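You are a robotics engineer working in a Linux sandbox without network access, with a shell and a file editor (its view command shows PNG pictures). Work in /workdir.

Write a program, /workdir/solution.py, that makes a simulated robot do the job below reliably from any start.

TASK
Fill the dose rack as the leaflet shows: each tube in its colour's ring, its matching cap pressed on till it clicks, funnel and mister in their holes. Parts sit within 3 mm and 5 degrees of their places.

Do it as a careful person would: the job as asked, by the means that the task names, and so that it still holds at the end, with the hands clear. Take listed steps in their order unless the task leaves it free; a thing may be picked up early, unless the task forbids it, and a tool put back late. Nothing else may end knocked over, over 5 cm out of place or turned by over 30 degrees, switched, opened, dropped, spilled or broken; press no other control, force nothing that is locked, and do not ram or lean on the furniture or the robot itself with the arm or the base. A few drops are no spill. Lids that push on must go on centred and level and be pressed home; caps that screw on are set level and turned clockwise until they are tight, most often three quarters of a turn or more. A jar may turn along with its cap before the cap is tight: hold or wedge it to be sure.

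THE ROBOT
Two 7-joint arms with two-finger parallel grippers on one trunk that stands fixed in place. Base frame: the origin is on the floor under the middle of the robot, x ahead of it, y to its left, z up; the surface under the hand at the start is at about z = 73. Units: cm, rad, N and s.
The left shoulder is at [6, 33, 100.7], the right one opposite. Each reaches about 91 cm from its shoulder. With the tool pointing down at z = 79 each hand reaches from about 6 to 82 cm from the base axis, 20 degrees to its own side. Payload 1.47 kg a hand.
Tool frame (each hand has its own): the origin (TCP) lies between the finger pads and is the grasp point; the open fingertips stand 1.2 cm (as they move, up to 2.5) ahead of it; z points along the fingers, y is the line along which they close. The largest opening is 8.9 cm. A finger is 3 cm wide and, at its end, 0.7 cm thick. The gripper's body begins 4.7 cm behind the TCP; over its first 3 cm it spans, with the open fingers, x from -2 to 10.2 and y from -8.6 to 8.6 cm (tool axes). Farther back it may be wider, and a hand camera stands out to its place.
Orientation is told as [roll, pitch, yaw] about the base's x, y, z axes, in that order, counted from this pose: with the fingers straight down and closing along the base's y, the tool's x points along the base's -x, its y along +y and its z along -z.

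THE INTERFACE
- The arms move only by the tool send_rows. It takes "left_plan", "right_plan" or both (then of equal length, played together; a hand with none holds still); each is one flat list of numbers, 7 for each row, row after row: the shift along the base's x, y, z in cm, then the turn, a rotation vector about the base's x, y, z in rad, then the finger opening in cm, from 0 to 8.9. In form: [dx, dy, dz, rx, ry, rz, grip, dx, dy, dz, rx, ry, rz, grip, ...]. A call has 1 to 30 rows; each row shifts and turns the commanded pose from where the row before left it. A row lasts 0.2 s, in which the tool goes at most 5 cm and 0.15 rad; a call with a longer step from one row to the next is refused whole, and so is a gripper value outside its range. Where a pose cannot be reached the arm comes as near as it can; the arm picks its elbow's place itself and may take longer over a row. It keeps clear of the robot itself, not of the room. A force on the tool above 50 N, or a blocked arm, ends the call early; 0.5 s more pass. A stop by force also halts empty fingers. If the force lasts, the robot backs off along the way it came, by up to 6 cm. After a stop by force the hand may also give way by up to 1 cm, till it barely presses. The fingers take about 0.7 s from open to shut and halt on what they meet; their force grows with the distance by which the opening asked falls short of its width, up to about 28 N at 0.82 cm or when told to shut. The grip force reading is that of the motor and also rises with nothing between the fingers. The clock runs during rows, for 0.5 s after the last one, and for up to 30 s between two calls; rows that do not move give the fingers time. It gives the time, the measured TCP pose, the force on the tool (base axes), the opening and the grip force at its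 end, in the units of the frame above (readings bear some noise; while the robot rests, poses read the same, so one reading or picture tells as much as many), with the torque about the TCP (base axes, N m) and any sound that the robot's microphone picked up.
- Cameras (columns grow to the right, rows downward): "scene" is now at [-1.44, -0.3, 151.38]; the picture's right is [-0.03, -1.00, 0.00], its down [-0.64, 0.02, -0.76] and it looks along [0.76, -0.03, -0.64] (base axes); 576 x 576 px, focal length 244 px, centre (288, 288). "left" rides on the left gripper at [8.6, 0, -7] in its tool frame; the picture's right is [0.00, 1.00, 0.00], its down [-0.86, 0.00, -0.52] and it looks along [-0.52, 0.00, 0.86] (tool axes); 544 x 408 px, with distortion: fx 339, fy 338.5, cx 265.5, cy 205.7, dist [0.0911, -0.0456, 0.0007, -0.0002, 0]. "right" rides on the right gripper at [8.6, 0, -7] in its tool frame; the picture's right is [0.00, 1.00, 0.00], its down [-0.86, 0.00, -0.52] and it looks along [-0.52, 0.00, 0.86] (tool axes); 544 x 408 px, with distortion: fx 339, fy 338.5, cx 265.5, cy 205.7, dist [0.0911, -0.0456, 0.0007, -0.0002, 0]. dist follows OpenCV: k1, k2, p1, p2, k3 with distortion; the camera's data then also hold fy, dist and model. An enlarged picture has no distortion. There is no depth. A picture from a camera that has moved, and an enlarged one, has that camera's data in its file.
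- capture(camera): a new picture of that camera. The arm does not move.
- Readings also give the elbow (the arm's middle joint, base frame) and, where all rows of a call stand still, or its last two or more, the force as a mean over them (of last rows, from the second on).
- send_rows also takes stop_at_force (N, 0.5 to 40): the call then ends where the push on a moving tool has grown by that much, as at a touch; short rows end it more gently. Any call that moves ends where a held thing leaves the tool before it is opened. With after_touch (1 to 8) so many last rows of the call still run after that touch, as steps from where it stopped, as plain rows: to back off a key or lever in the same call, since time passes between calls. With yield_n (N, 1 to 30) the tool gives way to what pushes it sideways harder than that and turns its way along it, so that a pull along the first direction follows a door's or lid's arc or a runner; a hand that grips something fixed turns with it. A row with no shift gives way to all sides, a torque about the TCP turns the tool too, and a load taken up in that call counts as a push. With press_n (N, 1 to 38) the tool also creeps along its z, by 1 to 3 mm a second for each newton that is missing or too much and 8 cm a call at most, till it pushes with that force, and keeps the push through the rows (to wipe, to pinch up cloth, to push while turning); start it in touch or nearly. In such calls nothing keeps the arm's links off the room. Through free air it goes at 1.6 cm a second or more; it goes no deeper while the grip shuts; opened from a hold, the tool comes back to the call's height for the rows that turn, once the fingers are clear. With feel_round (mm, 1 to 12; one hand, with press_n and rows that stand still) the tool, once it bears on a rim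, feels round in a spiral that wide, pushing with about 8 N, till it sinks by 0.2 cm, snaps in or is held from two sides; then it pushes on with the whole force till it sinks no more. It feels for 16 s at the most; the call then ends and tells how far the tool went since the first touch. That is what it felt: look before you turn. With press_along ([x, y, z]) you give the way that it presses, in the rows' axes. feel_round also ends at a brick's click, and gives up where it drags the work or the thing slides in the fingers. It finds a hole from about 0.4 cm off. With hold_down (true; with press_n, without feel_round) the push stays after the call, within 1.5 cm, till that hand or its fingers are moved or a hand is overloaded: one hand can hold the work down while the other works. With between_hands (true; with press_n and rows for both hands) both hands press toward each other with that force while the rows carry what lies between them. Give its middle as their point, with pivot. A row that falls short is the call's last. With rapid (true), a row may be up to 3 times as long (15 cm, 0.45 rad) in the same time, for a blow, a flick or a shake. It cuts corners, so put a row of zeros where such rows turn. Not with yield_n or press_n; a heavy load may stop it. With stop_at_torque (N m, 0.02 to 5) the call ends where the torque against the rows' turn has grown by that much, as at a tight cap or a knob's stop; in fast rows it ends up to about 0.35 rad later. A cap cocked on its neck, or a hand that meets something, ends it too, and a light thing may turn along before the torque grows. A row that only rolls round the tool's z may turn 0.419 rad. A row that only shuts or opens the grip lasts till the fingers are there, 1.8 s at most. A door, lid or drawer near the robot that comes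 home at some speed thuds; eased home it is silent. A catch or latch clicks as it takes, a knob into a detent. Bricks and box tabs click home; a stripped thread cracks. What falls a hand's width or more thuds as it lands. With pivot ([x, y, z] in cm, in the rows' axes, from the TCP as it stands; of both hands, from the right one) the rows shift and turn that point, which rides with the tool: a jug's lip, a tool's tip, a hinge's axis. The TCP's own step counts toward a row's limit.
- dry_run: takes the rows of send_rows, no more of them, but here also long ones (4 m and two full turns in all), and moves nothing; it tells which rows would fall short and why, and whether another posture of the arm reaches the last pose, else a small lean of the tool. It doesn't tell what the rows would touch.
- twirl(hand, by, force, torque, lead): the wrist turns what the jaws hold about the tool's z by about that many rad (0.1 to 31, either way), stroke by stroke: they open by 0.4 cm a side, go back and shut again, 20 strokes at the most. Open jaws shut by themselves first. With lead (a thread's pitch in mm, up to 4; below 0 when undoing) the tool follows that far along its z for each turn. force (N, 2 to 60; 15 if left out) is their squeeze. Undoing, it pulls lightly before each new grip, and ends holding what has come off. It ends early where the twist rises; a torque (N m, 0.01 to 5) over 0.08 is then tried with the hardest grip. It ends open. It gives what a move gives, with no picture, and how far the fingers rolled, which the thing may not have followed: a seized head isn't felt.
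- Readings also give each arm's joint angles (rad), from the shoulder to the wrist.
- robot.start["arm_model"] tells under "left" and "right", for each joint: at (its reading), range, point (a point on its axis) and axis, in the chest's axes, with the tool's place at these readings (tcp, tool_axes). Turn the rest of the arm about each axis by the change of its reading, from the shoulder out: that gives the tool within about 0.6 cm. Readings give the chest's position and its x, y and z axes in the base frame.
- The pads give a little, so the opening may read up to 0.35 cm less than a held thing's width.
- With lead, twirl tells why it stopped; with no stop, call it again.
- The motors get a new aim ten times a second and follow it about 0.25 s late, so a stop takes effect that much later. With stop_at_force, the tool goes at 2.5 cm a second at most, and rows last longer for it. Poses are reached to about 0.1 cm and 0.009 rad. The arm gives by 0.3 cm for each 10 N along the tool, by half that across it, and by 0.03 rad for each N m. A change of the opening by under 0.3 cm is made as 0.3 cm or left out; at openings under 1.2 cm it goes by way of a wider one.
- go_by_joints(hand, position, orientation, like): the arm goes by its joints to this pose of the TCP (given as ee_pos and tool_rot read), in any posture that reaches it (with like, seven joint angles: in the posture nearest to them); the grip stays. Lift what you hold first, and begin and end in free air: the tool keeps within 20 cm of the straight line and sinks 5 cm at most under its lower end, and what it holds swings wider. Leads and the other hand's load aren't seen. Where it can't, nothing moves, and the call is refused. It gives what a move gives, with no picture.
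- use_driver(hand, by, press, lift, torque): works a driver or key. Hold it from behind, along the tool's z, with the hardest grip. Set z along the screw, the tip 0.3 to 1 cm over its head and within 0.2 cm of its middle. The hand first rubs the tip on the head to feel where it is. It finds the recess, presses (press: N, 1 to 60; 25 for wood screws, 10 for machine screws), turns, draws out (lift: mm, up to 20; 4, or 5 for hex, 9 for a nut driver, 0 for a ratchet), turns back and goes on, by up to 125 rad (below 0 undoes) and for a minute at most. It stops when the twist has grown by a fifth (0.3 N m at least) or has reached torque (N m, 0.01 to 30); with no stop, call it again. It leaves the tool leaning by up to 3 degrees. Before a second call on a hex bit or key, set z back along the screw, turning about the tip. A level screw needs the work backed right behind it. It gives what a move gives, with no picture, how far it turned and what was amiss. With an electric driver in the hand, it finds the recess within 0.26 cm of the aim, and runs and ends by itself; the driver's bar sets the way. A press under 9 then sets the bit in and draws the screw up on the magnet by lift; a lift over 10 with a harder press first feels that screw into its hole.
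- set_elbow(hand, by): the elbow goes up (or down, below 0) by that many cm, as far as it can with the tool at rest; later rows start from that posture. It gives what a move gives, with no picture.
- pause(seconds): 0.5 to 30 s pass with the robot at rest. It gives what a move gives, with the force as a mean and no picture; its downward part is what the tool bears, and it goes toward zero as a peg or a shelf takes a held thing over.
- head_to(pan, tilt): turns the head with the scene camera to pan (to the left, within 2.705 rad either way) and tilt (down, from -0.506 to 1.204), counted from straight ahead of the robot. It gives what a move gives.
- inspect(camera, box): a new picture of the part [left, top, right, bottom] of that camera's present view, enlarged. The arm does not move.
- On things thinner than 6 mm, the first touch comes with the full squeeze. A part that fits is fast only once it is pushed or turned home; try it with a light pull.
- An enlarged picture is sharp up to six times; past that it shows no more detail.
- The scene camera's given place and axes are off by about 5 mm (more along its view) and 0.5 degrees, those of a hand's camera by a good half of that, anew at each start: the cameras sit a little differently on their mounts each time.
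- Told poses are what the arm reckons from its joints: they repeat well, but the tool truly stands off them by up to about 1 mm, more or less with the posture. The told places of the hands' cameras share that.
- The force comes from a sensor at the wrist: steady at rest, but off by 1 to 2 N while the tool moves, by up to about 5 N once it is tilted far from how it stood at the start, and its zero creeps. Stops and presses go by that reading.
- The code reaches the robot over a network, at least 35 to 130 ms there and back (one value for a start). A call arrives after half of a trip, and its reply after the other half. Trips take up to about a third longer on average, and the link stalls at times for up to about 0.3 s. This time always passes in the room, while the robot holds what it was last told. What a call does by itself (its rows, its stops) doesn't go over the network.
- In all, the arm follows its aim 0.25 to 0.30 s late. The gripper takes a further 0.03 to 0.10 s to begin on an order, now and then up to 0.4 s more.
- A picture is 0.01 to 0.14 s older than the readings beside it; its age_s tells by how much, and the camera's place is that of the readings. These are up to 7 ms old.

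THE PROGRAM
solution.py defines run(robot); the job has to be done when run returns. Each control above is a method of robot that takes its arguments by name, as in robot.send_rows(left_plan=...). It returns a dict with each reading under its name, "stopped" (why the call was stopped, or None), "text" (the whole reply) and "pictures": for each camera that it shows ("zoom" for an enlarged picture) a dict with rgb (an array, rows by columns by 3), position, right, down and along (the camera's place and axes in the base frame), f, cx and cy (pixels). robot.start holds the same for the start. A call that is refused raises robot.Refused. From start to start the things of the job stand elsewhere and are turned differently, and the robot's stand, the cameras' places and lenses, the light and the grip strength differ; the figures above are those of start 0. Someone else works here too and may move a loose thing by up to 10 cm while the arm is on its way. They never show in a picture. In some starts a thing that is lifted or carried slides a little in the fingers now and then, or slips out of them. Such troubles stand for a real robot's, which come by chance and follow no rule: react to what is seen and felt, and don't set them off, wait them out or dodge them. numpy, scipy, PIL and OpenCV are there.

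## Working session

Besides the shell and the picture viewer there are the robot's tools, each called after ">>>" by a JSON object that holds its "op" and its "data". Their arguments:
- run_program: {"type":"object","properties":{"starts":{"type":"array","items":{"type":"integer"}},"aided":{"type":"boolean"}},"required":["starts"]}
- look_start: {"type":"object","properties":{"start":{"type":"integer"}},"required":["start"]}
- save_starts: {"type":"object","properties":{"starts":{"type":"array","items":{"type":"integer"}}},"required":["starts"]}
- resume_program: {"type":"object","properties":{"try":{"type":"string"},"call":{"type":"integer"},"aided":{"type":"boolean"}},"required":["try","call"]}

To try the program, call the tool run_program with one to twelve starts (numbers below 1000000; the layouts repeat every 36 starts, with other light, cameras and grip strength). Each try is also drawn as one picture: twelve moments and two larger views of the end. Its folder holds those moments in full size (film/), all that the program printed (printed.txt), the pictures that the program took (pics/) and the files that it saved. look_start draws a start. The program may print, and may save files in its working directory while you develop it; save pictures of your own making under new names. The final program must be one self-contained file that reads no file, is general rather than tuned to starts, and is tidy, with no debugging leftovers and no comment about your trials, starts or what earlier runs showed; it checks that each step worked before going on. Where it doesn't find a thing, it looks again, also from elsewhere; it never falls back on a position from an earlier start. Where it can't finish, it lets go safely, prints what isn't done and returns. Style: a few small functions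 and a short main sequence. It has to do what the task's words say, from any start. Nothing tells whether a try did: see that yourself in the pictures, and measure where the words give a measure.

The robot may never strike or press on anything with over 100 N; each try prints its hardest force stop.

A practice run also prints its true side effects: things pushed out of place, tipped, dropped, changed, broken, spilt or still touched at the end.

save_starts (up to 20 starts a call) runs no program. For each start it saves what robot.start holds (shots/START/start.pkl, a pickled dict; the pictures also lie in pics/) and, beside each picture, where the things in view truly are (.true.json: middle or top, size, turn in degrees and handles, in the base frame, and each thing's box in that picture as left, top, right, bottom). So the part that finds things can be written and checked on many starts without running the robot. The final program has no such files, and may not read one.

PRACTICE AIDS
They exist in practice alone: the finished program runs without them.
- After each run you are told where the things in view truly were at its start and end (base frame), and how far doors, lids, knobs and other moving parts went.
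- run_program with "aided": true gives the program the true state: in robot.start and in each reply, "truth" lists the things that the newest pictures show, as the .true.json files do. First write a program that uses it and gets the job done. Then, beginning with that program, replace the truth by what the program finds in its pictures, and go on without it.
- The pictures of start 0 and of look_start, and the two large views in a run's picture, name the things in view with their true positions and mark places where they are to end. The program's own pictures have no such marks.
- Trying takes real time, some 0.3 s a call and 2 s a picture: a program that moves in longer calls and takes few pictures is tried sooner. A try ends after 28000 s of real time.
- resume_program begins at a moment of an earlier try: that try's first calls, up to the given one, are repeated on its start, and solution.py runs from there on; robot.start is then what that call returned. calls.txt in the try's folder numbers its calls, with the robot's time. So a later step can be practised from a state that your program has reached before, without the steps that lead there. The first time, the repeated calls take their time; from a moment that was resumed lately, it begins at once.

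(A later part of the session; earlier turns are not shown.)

View /workdir/mine/ov0.png

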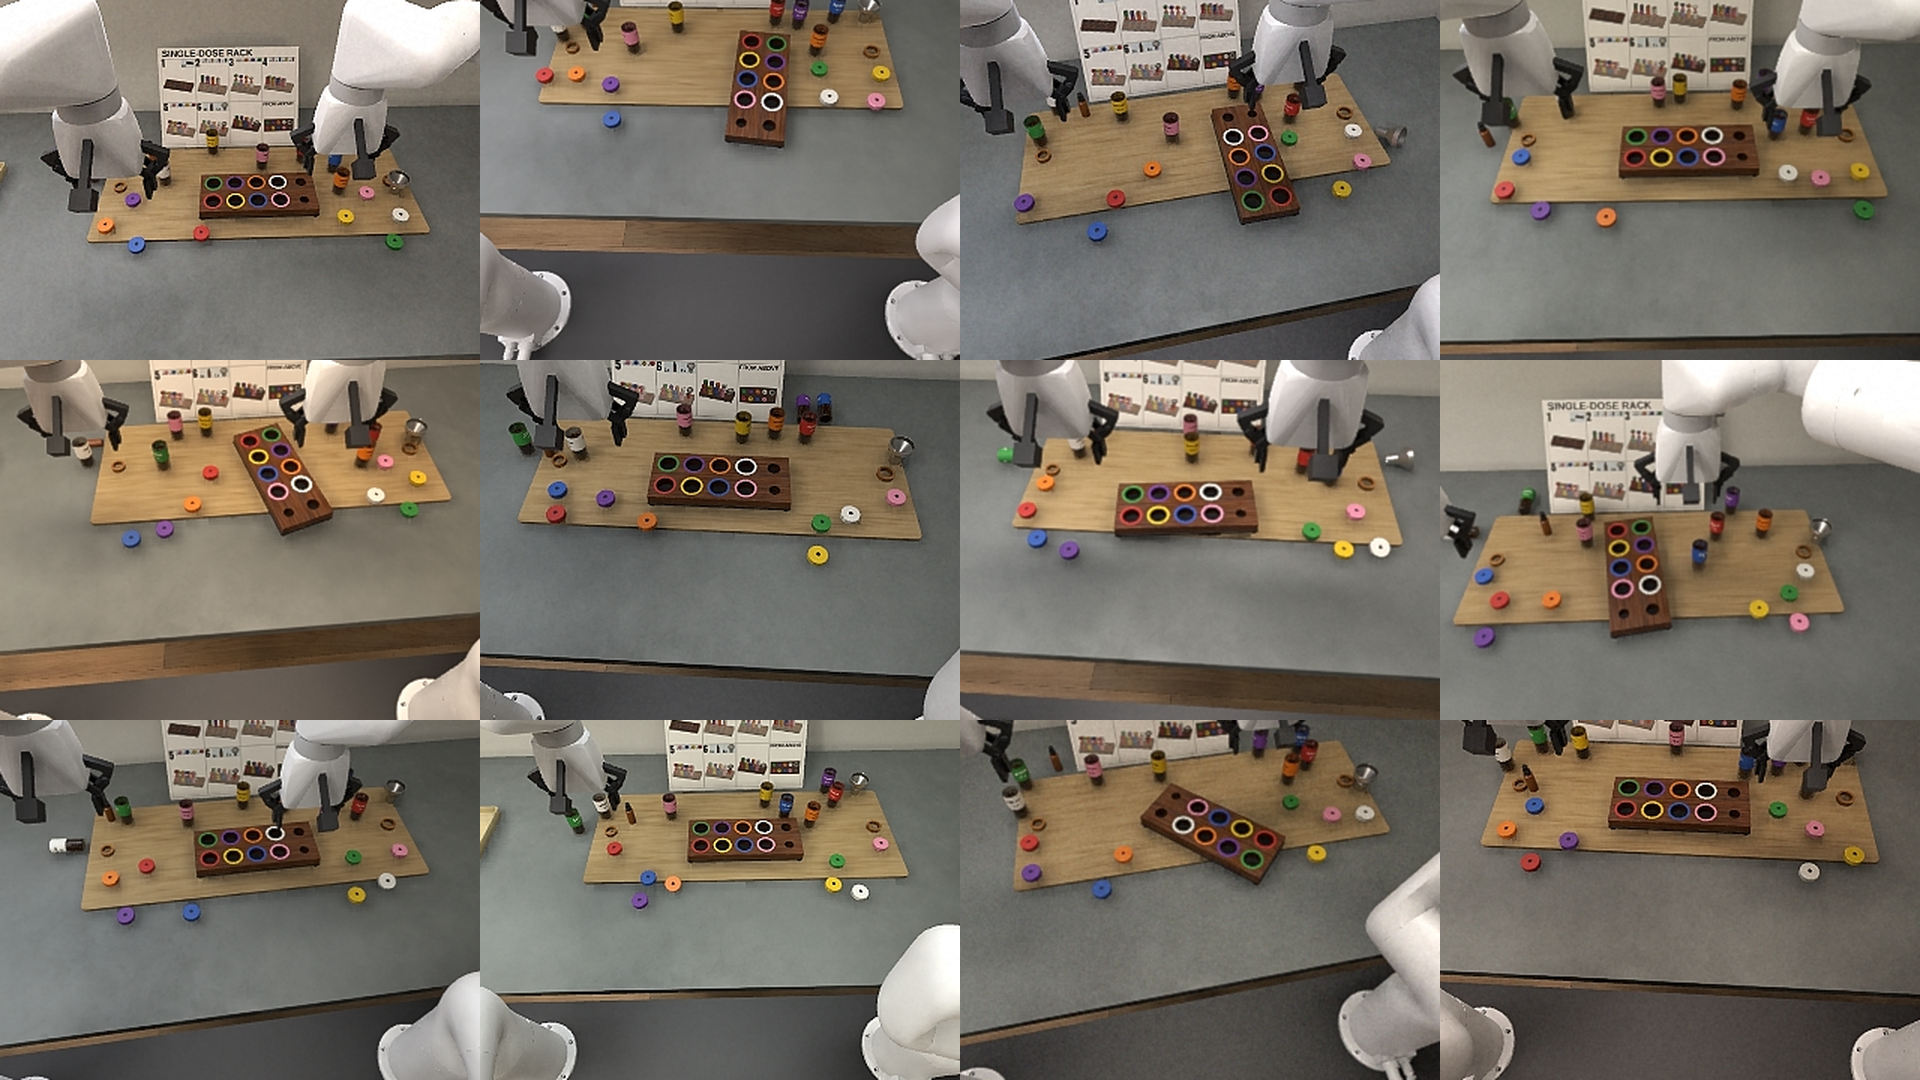

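View /workdir/mine/ov1.png

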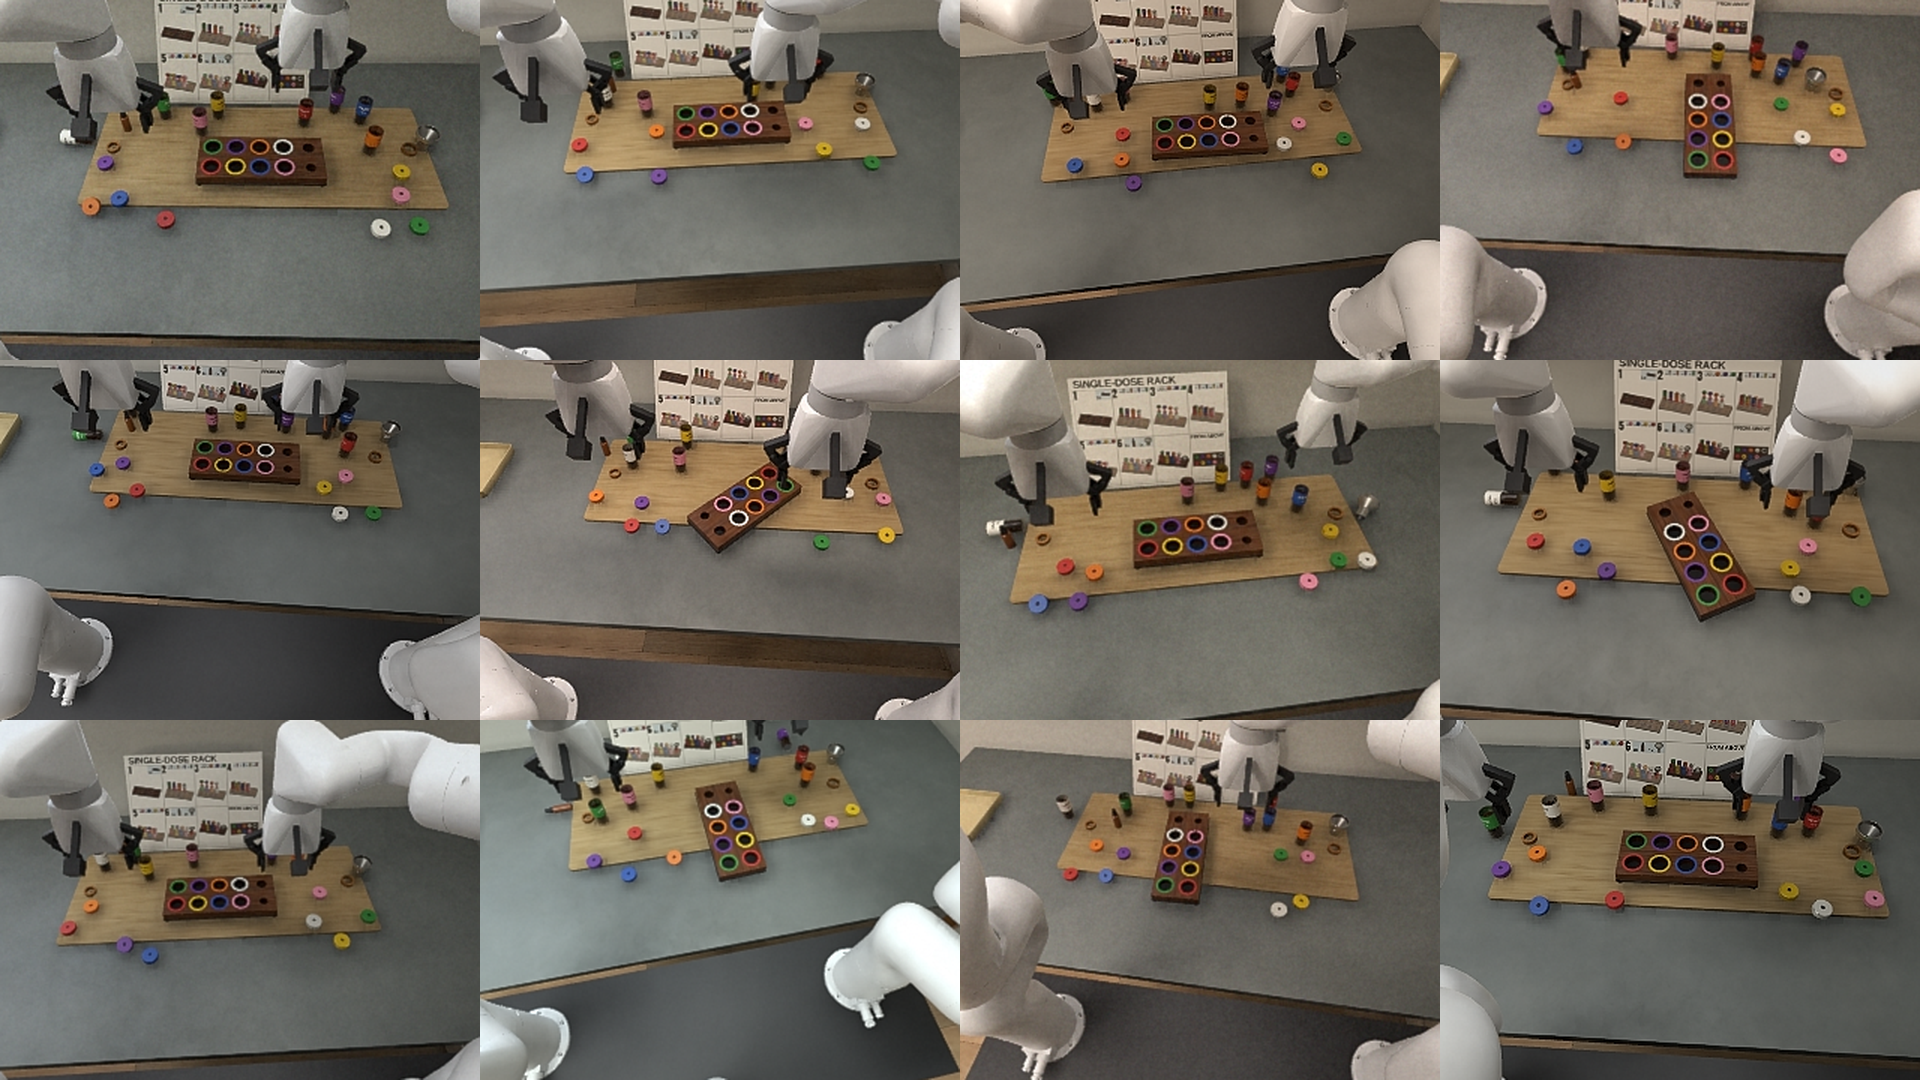

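View /workdir/mine/ov2.png

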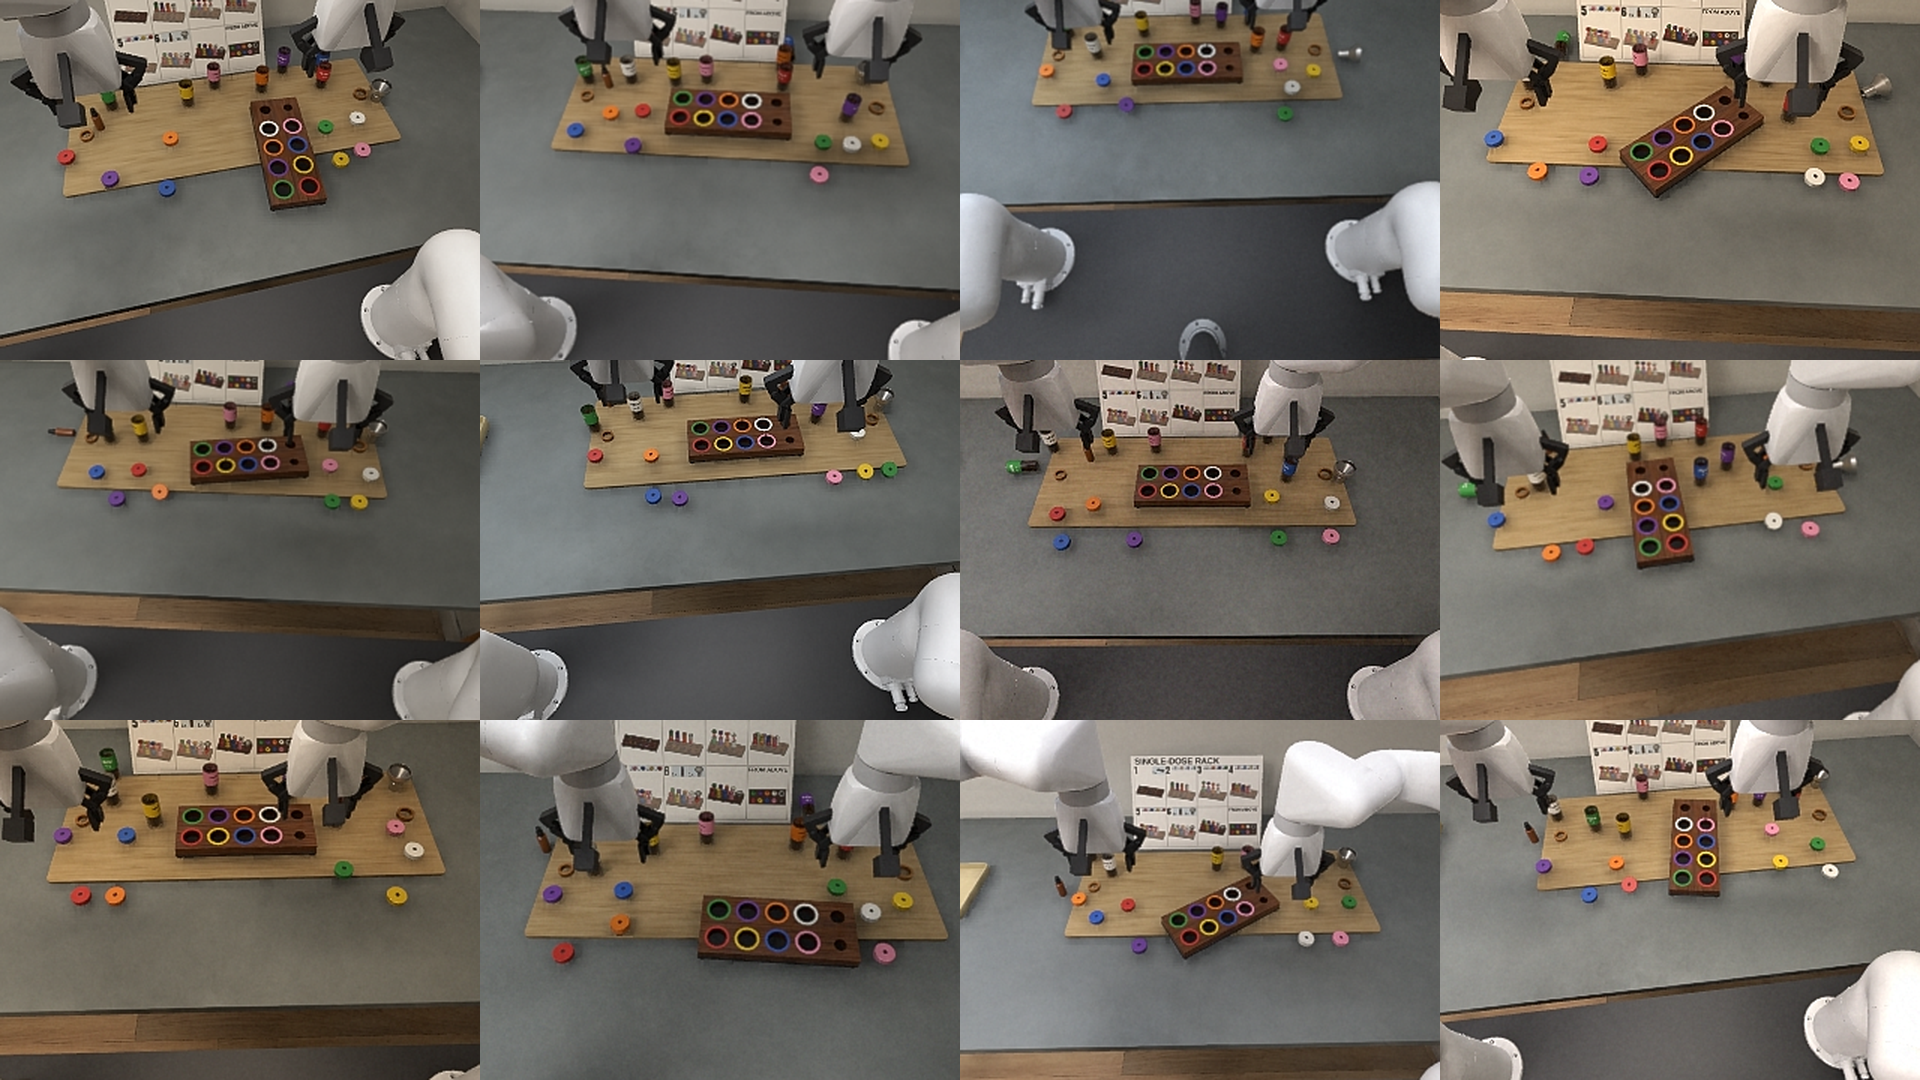

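```bash
cd /workdir; cat > solution.py <<'E'
import numpy as np, time
from PIL import Image
def run(robot):
    t=time.time()
    print([a for a in dir(robot) if not a.startswith('_')])
    r=robot.inspect(camera='scene',box=[228,226,334,302])
    print(r['text']); print(time.time()-t)
    for c,p in r['pictures'].items(): print(c,{a:(b if a!='rgb' else b.shape) for a,b in p.items()})
    r=robot.inspect(camera='scene',box=[228,226,284,272])
    r=robot.inspect(camera='scene',box=[278,256,334,302])
    t=time.time()
    r=robot.send_rows(left_plan=[0,4,0,0,0,0,8.9]*5,right_plan=[0,-4,0,0,0,0,8.9]*5)
    print(r['text']); print(time.time()-t)
    for c,p in r['pictures'].items(): print(c,{a:(b if a!='rgb' else b.shape) for a,b in p.items()})
    r=robot.inspect(camera='scene',box=[168,200,428,400])
    for c,p in r['pictures'].items(): print(c,{a:(b if a!='rgb' else b.shape) for a,b in p.items()})
    r=robot.capture(camera='left')
    print(r['text'])
    r=robot.inspect(camera='right',box=[200,150,400,350])
    for c,p in r['pictures'].items(): print(c,{a:(b if a!='rgb' else b.shape) for a,b in p.items()})
    r=robot.dry_run(left_plan=[45,-50,-30,0,0,0,8.9])
    print(r)
    print(robot.start.get('truth'))
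E
```

```text
(no output)
```

>>> {"op": "run_program", "data": {"starts": [0], "aided": true}}

```text
start 0: the program ran to its end; ended at 3 s after 8 calls; force stops 0; side effects: none; picture: runs/003_start0/film.png
truly, at the start (base frame, cm): walnut dose rack middle [61.5, -7.5, 75.7], turned -90.0 degrees; red dose tube middle [75.4, -21.3, 78.2], turned -72.0 degrees; yellow dose tube middle [79.8, 4.7, 78.2], turned 69.0 degrees; blue dose tube middle [71.2, -29.6, 78.2], turned -8.0 degrees; pink dose tube middle [73.1, -9.5, 78.2], turned 144.0 degrees; green dose tube middle [70.5, 37.7, 77.2], turned 19.0 degrees; purple dose tube middle [80.8, -30.4, 78.2], turned 17.0 degrees; orange dose tube middle [63.2, -29.4, 78.2], turned 104.0 degrees; white dose tube middle [67.9, 17.5, 78.2], turned 9.0 degrees; bean funnel middle [63.1, -44.7, 76.8], turned -113.0 degrees; bean mister middle [77.2, 22.3, 77.8], turned -73.0 degrees; red tube cap middle [50.5, 6.8, 75.0], turned -96.0 degrees; yellow tube cap middle [54.2, -29.0, 75.0], turned -90.0 degrees; blue tube cap middle [48.4, 21.9, 74.1], turned 37.0 degrees; pink tube cap middle [61.7, -36.5, 75.0], turned -90.0 degrees; green tube cap middle [47.4, -39.1, 74.0], turned 97.0 degrees
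truly, at the end (base frame, cm): walnut dose rack middle [61.5, -7.5, 75.7], turned -90.0 degrees; red dose tube middle [75.4, -21.3, 78.2], turned -72.0 degrees; yellow dose tube middle [79.8, 4.7, 78.2], turned 69.0 degrees; blue dose tube middle [71.2, -29.6, 78.2], turned -8.0 degrees; pink dose tube middle [73.1, -9.5, 78.2], turned 144.0 degrees; green dose tube middle [70.5, 37.7, 77.2], turned 19.0 degrees; purple dose tube middle [80.8, -30.4, 78.2], turned 17.0 degrees; orange dose tube middle [63.2, -29.4, 78.2], turned 104.0 degrees; white dose tube middle [67.9, 17.5, 78.2], turned 9.0 degrees; bean funnel middle [63.1, -44.7, 76.8], turned -113.0 degrees; bean mister middle [77.2, 22.3, 77.8], turned -73.0 degrees; red tube cap middle [50.5, 6.8, 75.0], turned -96.0 degrees; yellow tube cap middle [54.2, -29.0, 75.0], turned -90.0 degrees; blue tube cap middle [48.4, 21.9, 74.1], turned 37.0 degrees; pink tube cap middle [61.7, -36.5, 75.0], turned -90.0 degrees; green tube cap middle [47.4, -39.1, 74.0], turned 97.0 degrees
 6, 'foot_top_z': [72.9, 75.4]}, {'name': 'pink tube cap', 'centre': [61.7, -36.5, 75.0], 'size': [3.8, 3.8, 2.0], 'yaw': -90.0, 'tilt': 0, 'foot_top_z': [74.0, 76.0]}, {'name': 'green tube cap', 'centre': [47.4, -39.1, 74.0], 'size': [3.8, 3.8, 2.0], 'yaw': 97.0, 'tilt': 0, 'foot_top_z': [73.0, 75.0]}], 'pictures': {}}
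[{'name': 'walnut dose rack', 'centre': [61.5, -7.5, 75.7], 'size': [30.4, 12.8, 3.5], 'yaw': -90.0, 'tilt': 0, 'foot_top_z': [74.0, 77.5]}, {'name': 'red dose tube', 'centre': [75.4, -21.3, 78.2], 'size': [3.6, 3.6, 8.4], 'yaw': -72.0, 'tilt': 0, 'foot_top_z': [74.0, 82.4]}, {'name': 'yellow dose tube', 'centre': [79.8, 4.7, 78.2], 'size': [3.6, 3.6, 8.4], 'yaw': 69.0, 'tilt': 0, 'foot_top_z': [74.0, 82.4]}, {'name': 'blue dose tube', 'centre': [71.2, -29.6, 78.2], 'size': [3.6, 3.6, 8.4], 'yaw': -8.0, 'tilt': 0, 'foot_top_z': [74.0, 82.4]}, {'name': 'pink dose tube', 'centre': [73.1, -9.5, 78.2], 'size': [3.6, 3.6, 8.4], 'yaw': 144.0, 'tilt': 0, 'foot_top_z': [74.0, 82.4]}, {'name': 'green dose tube', 'centre': [70.5, 37.7, 77.2], 'size': [3.6, 3.6, 8.4], 'yaw': 19.0, 'tilt': 0, 'foot_top_z': [73.0, 81.4]}, {'name': 'purple dose tube', 'centre': [80.8, -30.4, 78.2], 'size': [3.6, 3.6, 8.4], 'yaw': 17.0, 'tilt': 0, 'foot_top_z': [74.0, 82.4]}, {'name': 'orange dose tube', 'centre': [63.2, -29.4, 78.2], 'size': [3.6, 3.6, 8.4], 'yaw': 104.0, 'tilt': 0, 'foot_top_z': [74.0, 82.4]}, {'name': 'white dose tube', 'centre': [67.9, 17.5, 78.2], 'size': [3.6, 3.6, 8.4], 'yaw': 9.0, 'tilt': 0, 'foot_top_z': [74.0, 82.4]}, {'name': 'bean funnel', 'centre': [63.1, -44.7, 76.8], 'size': [5.5, 5.5, 5.7], 'yaw': -113.0, 'tilt': 0, 'foot_top_z': [74.0, 79.7]}, {'name': 'bean mister', 'centre': [77.2, 22.3, 77.8], 'size': [2.2, 2.2, 7.6], 'yaw': -73.0, 'tilt': 0, 'foot_top_z': [74.0, 81.6]}, {'name': 'red tube cap', 'centre': [50.5, 6.8, 75.0], 'size': [3.8, 3.8, 2.0], 'yaw': -96.0, 'tilt': 0, 'foot_top_z': [74.0, 76.0]}, {'name': 'yellow tube cap', 'centre': [54.2, -29.0, 75.0], 'size': [3.8, 3.8, 2.0], 'yaw': -90.0, 'tilt': 0, 'foot_top_z': [74.0, 76.0]}, {'name': 'blue tube cap', 'centre':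 [48.4, 21.9, 74.1], 'size': [3.8, 3.8, 2.0], 'yaw': 37.0, 'tilt': 6, 'foot_top_z': [72.9, 75.4]}, {'name': 'pink tube cap', 'centre': [61.7, -36.5, 75.0], 'size': [3.8, 3.8, 2.0], 'yaw': -90.0, 'tilt': 0, 'foot_top_z': [74.0, 76.0]}, {'name': 'green tube cap', 'centre': [47.4, -39.1, 74.0], 'size': [3.8, 3.8, 2.0], 'yaw': 97.0, 'tilt': 0, 'foot_top_z': [73.0, 75.0]}]
```

```bash
cd /workdir; ls runs/003_start0 runs/003_start0/*/; cut -c1-400 runs/003_start0/printed.txt | grep -v "^left_\|^right_\|^chest"; cat runs/003_start0/calls.txt
```

```text
runs/003_start0:
calls.txt
film
film.png
pics
printed.txt
solution.py

runs/003_start0/film/:
00_0s.png
01_0s.png
02_0s.png
03_0s.png
04_0s.png
05_0s.png
06_3s.png
07_3s.png
08_3s.png
09_3s.png
10_3s.png
11_3s.png

runs/003_start0/pics/:
000_left.json
000_left.png
000_right.json
000_right.png
000_scene.json
000_scene.png
001_zoom.json
001_zoom.png
002_zoom.json
002_zoom.png
003_zoom.json
003_zoom.png
005_zoom.json
005_zoom.png
006_left.json
006_left.png
007_zoom.json
007_zoom.png
['Refused', 'start']
5.43 times; it has an f, cx and cy of its own
0.651843786239624
zoom {'position': array([ -1.44,  -0.3 , 151.38]), 'right': array([-0.0342, -0.9994,  0.    ]), 'down': array([-0.6446,  0.0221, -0.7642]), 'along': array([ 0.7638, -0.0262, -0.6449]), 'f': 1328.6, 'cx': 326.0, 'cy': 418.4, 'age_s': 0.021, 'rgb': (576, 576, 3)}
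time: 2.1
left joints allow a turn about the tool's z of: [1.396, -6.283]
right joints allow a turn about the tool's z of: [6.283, -1.047]
head pan, tilt: [-0.035, 0.702]
1.2045397758483887
zoom {'position': array([ -1.44,  -0.3 , 151.38]), 'right': array([-0.0343, -0.9994,  0.    ]), 'down': array([-0.6446,  0.0221, -0.7642]), 'along': array([ 0.7638, -0.0262, -0.6449]), 'f': 541.7, 'cx': 265.8, 'cy': 261.4, 'age_s': 0.038, 'rgb': (576, 576, 3)}
taken
zoom {'position': array([ 33.59, -38.76, 113.27]), 'right': array([0.0012, 1.    , 0.0024]), 'down': array([ 0.8556, -0.0023,  0.5178]), 'along': array([ 0.5178,  0.0015, -0.8556]), 'f': 702.1, 'cx': 202.0, 'cy': 115.1, 'age_s': 0.028, 'rgb': (410, 544, 3)}
{'stopped': None, 'text': 'left hand would fall short: row 1 (row 1: the arm is stretched; short by 18.9 cm and 0.0 rad; no clear posture reaches the last pose from here)', 'left hand would fall short': 'row 1 (row 1: the arm is stretched; short by 18.9 cm and 0.0 rad; no clear posture reaches the last pose from here)', 'truth': [{'name': 'walnut dose rack', 'centre': [61.5, -7.5, 75.7], 'size': [
[{'name': 'walnut dose rack', 'centre': [61.5, -7.5, 75.7], 'size': [30.4, 12.8, 3.5], 'yaw': -90.0, 'tilt': 0, 'foot_top_z': [74.0, 77.5]}, {'name': 'red dose tube', 'centre': [75.4, -21.3, 78.2], 'size': [3.6, 3.6, 8.4], 'yaw': -72.0, 'tilt': 0, 'foot_top_z': [74.0, 82.4]}, {'name': 'yellow dose tube', 'centre': [79.8, 4.7, 78.2], 'size': [3.6, 3.6, 8.4], 'yaw': 69.0, 'tilt': 0, 'foot_top_z': [7
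1 0.1 s inspect
2 0.2 s inspect
3 0.3 s inspect
4 2.1 s send_rows
5 2.2 s inspect
6 2.3 s capture
7 2.4 s inspect
8 2.5 s dry_run
```

View /workdir/runs/003_start0/pics/001_zoom.png

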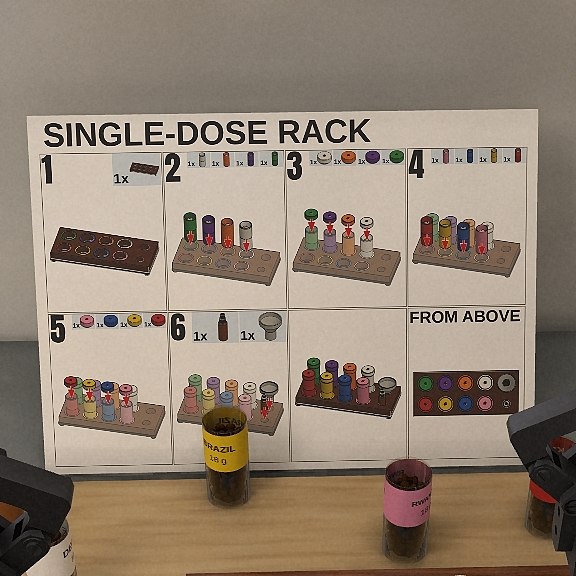

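View /workdir/runs/003_start0/pics/005_zoom.png

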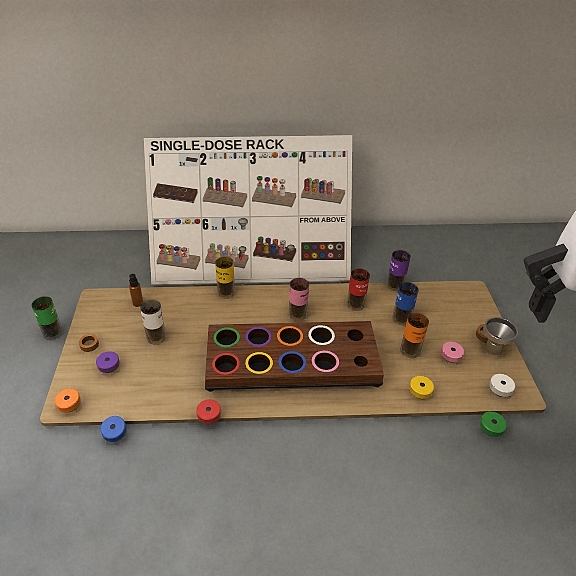

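View /workdir/runs/003_start0/film.png

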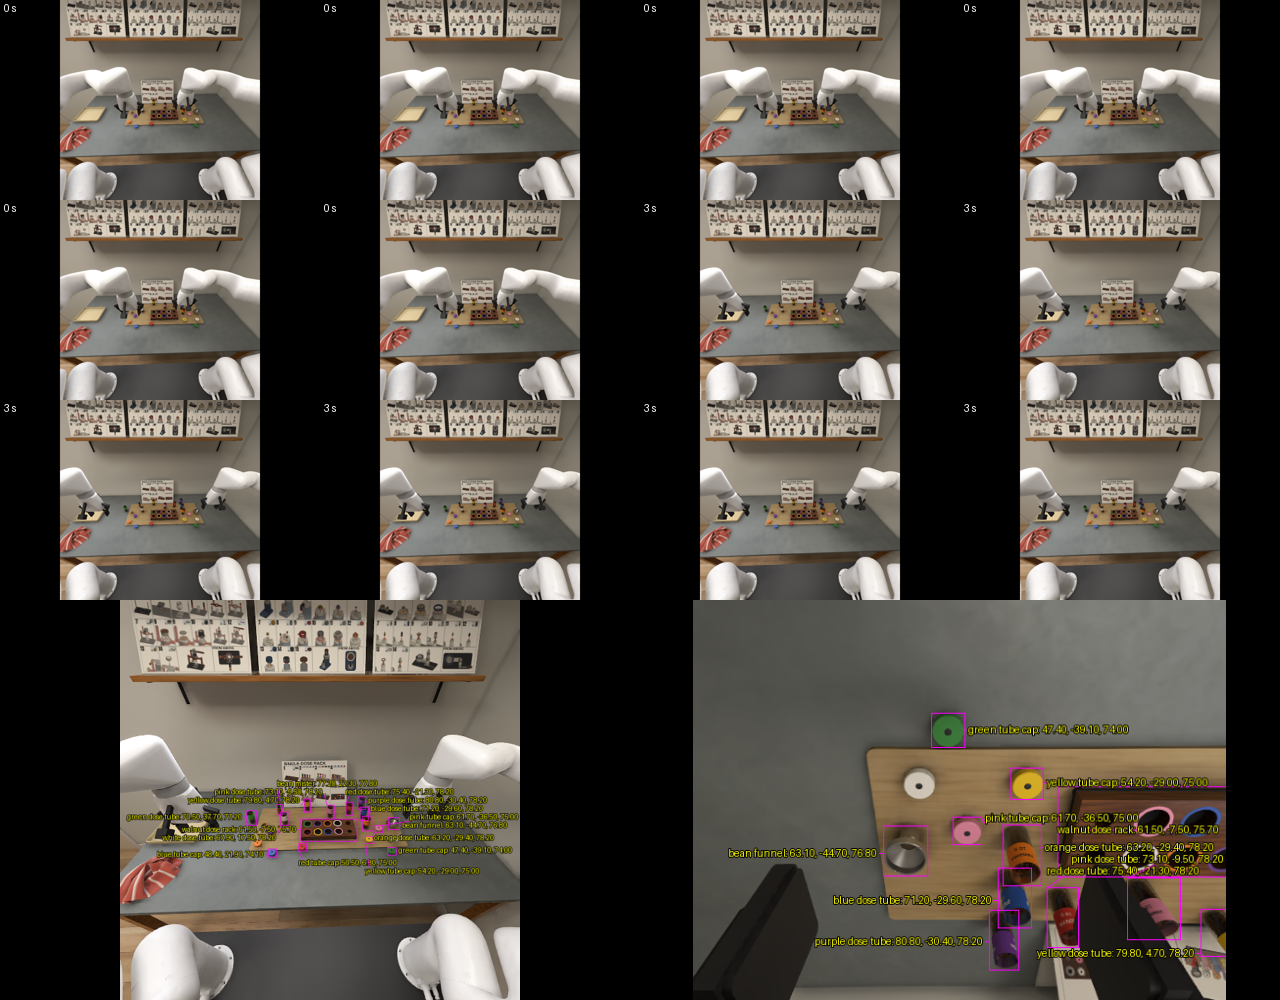

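```bash
cd /workdir; mkdir -p dev; cat > dev/lib0.py <<'E'
import numpy as np, time, cv2, pickle
from scipy.spatial.transform import Rotation as Rot
R0=np.diag([-1.,1,-1])
def rpy(r=0,p=0,y=0): return Rot.from_euler('xyz',[r,p,y]).as_matrix()@R0
class Bot:
    def __init__(s,robot):
        s.r=robot; s.st=dict(robot.start); s.g={h:s.st[h+'_opening'] for h in('left','right')}; s.n=0
    def upd(s,r):
        s.st.update(r); return r
    def pose(s,h): return np.array(s.st[h+'_ee_pos']),rpy(*s.st[h+'_tool_rot'])
    def move(s,h,p=None,R=None,g=None,v=4.,w=.14,**kw):
        p0,Ra=s.pose(h)
        p=p0 if p is None else np.array(p,float); R=Ra if R is None else R
        if g is not None: s.g[h]=g
        d=p-p0; rv=Rot.from_matrix(R@Ra.T).as_rotvec()
        n=int(max(1,np.ceil(np.linalg.norm(d)/v),np.ceil(np.linalg.norm(rv)/w)))
        row=[*(d/n),*(rv/n),min(8.9,s.g[h])]
        while n>0:
            k=min(n,30); n-=k
            r=s.upd(s.r.send_rows(**{h+'_plan':[float(x) for x in row]*k},**kw))
            if r['stopped']: print('stopped',r['stopped']); break
        return r
    def grip(s,h,g):
        s.g[h]=g
        return s.upd(s.r.send_rows(**{h+'_plan':[0,0,0,0,0,0,g]}))
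    def show(s,h,tag=''):
        print(tag,h,s.st['time'],s.st[h+'_ee_pos'],s.st[h+'_tool_rot'],'F',s.st[h+'_ft_force'],'T',s.st[h+'_torque'],'o',s.st[h+'_opening'],s.st[h+'_grasp_force'],'q',s.st[h+'_joint angles'])
    def zoom_at(s,cam,P,half):
        c=s.cam(cam); d=np.array(P)-c[0]; z=d@c[3]
        f,cx,cy=(244.5,288,288) if cam=='scene' else (339,265.5,205.7)
        u=cx+f*d@c[1]/z; v=cy+f*d@c[2]/z; w=f*half/z; k=1 if cam=='scene' else .75
        return s.r.inspect(camera=cam,box=[int(u-w),int(v-w*k),int(u+w),int(v+w*k)])
    def cam(s,h):
        if h=='scene':
            p=s.r.start['pictures']['scene']; return p['position'],p['right'],p['down'],p['along']
        p,R=s.pose(h)
        return p+R@[8.6,0,-7],R@[0,1,0],R@[-.8553,0,-.5182],R@[-.5182,0,.8553]
def look_R(pitch,yaw): return Rot.from_euler('yz',[pitch,yaw]).as_matrix()@R0
def look_pose(P,dist,R):
    al=R@[-.5182,0,.8553]
    return np.array(P)-dist*al-R@[8.6,0,-7]
E
cat dev/lib0.py > solution.py; cat >> solution.py <<'E'
def run(robot):
    b=Bot(robot)
    r=b.move('left',[35,30,105])
    print(r['text']); print({k:v for k,v in r.items() if k not in('text','truth')})
    # green cap side
    R=look_R(-0.6,0)
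    b.move('right',look_pose([47.4,-39.1,74],26,R),R); b.show('right')
    robot.capture(camera='right')
    b.zoom_at('right',[47.4,-39.1,74],4)
    b.zoom_at('right',[63.1,-44.7,76.8],6)
    b.zoom_at('right',[63.2,-29.4,78.2],7)
    R=look_R(-0.75,0)
    b.move('right',look_pose([47.4,-39.1,74],30,R),R); b.show('right')
    b.zoom_at('right',[47.4,-39.1,74],4)
    b.zoom_at('right',[63.1,-44.7,76.8],6)
    b.zoom_at('right',[63.2,-29.4,78.2],7)
    b.move('right',[38,-15,90],look_R(-0.75,0))
    robot.capture(camera='right')
    b.zoom_at('right',[57,-17,76],8)
    R=look_R(0.3,0)
    b.move('right',look_pose([61.5,-7.5,77.5],30,R),R); b.show('right')
    robot.capture(camera='right')
    b.zoom_at('right',[61.5,-15,77.5],9)
    b.zoom_at('right',[61.5,0,77.5],9)
    R=look_R(-0.6,0)
    b.move('left',look_pose([77.2,22.3,77.8],26,R)+[0,6,0],R); b.show('left')
    robot.capture(camera='left')
    b.zoom_at('left',[77.2,22.3,77.8],6)
E
```

```text
(no output)
```

>>> {"op": "run_program", "data": {"starts": [0]}}

```text
start 0: the program ran to its end; ended at 15 s after 20 calls; force stops 0; side effects: none; picture: runs/004_start0/film.png
truly, at the start (base frame, cm): walnut dose rack middle [61.5, -7.5, 75.7], turned -90.0 degrees; red dose tube middle [75.4, -21.3, 78.2], turned -72.0 degrees; yellow dose tube middle [79.8, 4.7, 78.2], turned 69.0 degrees; blue dose tube middle [71.2, -29.6, 78.2], turned -8.0 degrees; pink dose tube middle [73.1, -9.5, 78.2], turned 144.0 degrees; green dose tube middle [70.5, 37.7, 77.2], turned 19.0 degrees; purple dose tube middle [80.8, -30.4, 78.2], turned 17.0 degrees; orange dose tube middle [63.2, -29.4, 78.2], turned 104.0 degrees; white dose tube middle [67.9, 17.5, 78.2], turned 9.0 degrees; bean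 funnel middle [63.1, -44.7, 76.8], turned -113.0 degrees; bean mister middle [77.2, 22.3, 77.8], turned -73.0 degrees; red tube cap middle [50.5, 6.8, 75.0], turned -96.0 degrees; yellow tube cap middle [54.2, -29.0, 75.0], turned -90.0 degrees; blue tube cap middle [48.4, 21.9, 74.1], turned 37.0 degrees; pink tube cap middle [61.7, -36.5, 75.0], turned -90.0 degrees; green tube cap middle [47.4, -39.1, 74.0], turned 97.0 degrees
truly, at the end (base frame, cm): walnut dose rack middle [61.5, -7.5, 75.7], turned -90.0 degrees; red dose tube middle [75.4, -21.3, 78.2], turned -72.0 degrees; yellow dose tube middle [79.8, 4.7, 78.2], turned 69.0 degrees; blue dose tube middle [71.2, -29.6, 78.2], turned -8.0 degrees; pink dose tube middle [73.1, -9.5, 78.2], turned 144.0 degrees; green dose tube middle [70.5, 37.7, 77.2], turned 19.0 degrees; orange dose tube middle [63.2, -29.4, 78.2], turned 104.0 degrees; white dose tube middle [67.9, 17.5, 78.2], turned 9.0 degrees; bean mister middle [77.2, 22.3, 77.8], turned -73.0 degrees; red tube cap middle [50.5, 6.8, 75.0], turned -96.0 degrees; yellow tube cap middle [54.2, -29.0, 75.0], turned -90.0 degrees; blue tube cap middle [48.4, 21.9, 74.1], turned 37.0 degrees; purple tube cap middle [61.3, 25.1, 75.0], turned -83.0 degrees; orange tube cap middle [53.4, 30.2, 75.0], turned -79.0 degrees; dose parts board middle [66.0, -7.5, 74.1], turned -90.0 degrees; dose rack leaflet middle [93.0, -0.5, 86.3], turned -90.0 degrees
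time: 1.4
left_ee_pos: [35.02, 30.08, 105.0]
left_tool_rot: [-0.002, 0.0, 0.0]
left_ft_force: [-0.1, 0.5, -0.3]
left_torque: [-0.07, -0.01, 0.0]
left_opening: 8.88
left_grasp_force: 0.0
left_joint angles: [0.906, -0.801, -0.548, 2.351, -0.382, 1.517, -2.616]
left_elbow: [-2.9, 48.81, 124.29]
right_ee_pos: [42.29, -18.73, 106.26]
right_tool_rot: [0.002, 0.0, -0.001]
right_ft_force: [-0.4, -0.2, -0.3]
right_torque: [0.02, -0.05, 0.0]
right_opening: 8.88
right_grasp_force: 0.1
right_joint angles: [1.436, -0.503, -0.838, 2.059, -0.368, 1.443, -2.426]
right_elbow: [8.41, -44.5, 128.1]
left joints allow a turn about the tool's z of: [1.571, -6.283]
chest position: [-0.01, 0.01, 100.72]
chest axes: [[1.0, 0.0, 0.0], [0.0, 1.0, 0.0], [0.0, 0.0, 1.0]]
head pan, tilt: [-0.035, 0.702]
{'stopped': None, 'time': 1.4, 'left_ee_pos': [35.02, 30.08, 105.0], 'left_tool_rot': [-0.002, 0.0, 0.0], 'left_ft_force': [-0.1, 0.5, -0.3], 'left_torque': [-0.07, -0.01, 0.0], 'left_opening': 8.88, 'left_grasp_force': 0.0, 'left_joint angles': [0.906, -0.801, -0.548, 2.351, -0.382, 1.517, -2.616], 'left_elbow': [-2.9, 48.81, 124.29], 'right_ee_pos': [42.29, -18.73, 106.26], 'right_tool_rot': [0.002, 0.0, -0.001], 'right_ft_force': [-0.4, -0.2, -0.3], 'right_torque': [0.02, -0.05, 0.0], 'right_opening': 8.88, 'right_grasp_force': 0.1, 'right_joint angles': [1.436, -0.503, -0.838, 2.059, -0.368, 1.443, -2.426], 'right_elbow': [8.41, -44.5, 128.1], "left joints allow a turn about the tool's z of": [1.571, -6.283], 'chest position': [-0.01, 0.01, 100.72], 'chest axes': [[1.0, 0.0, 0.0], [0.0, 1.0, 0.0], [0.0, 0.0, 1.0]], 'head pan, tilt': [-0.035, 0.702], 'pictures': {}}
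 right 3.8 [34.75, -39.1, 83.89] [0.0, -0.604, 0.002] F [0.2, 0.2, -0.3] T [-0.03, 0.01, -0.02] o 8.88 0.0 q [0.356, -1.168, -1.421, 3.14, -1.765, 0.621, -2.566]
 right 5.2 [32.85, -39.12, 83.46] [-0.003, -0.651, 0.002] F [-0.1, 0.2, 0.0] T [-0.02, 0.0, -0.02] o 8.88 0.1 q [0.087, -0.75, -1.244, 3.161, -1.901, 0.122, -2.419]
 right 11.2 [54.33, -9.56, 95.49] [0.003, 0.014, 0.0] F [0.7, 0.6, -1.0] T [-0.07, 0.09, 0.01] o 8.88 0.0 q [-2.447, -1.066, 2.162, 0.677, -2.32, -1.656, 0.147]
 left 14.4 [64.59, 28.31, 87.65] [0.0, -0.595, 0.002] F [0.9, 0.8, -0.1] T [-0.11, 0.12, -0.06] o 8.88 0.2 q [0.335, 0.276, -0.248, 2.267, 0.01, 0.014, -3.033]
```

```bash
cd /workdir; cat > dev/mont.py <<'E'
import sys,glob
from PIL import Image,ImageDraw
out=sys.argv[1]; cols=int(sys.argv[2]); w=int(sys.argv[3]); fs=sys.argv[4:]
ims=[Image.open(f).convert('RGB') for f in fs]
h=int(max(i.height*w/i.width for i in ims))
M=Image.new('RGB',(cols*w,h*((len(ims)+cols-1)//cols)))
for k,(f,i) in enumerate(zip(fs,ims)):
    i=i.resize((w,int(i.height*w/i.width)),Image.LANCZOS); ImageDraw.Draw(i).text((3,3),f.split('/')[-1],fill=(255,255,0))
    M.paste(i,((k%cols)*w,(k//cols)*h))
M.save(out)
E
python3 dev/mont.py mine/m.png 4 500 $(ls runs/004_start0/pics/*.png | grep -v /000_)
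```

```text
(no output)
```

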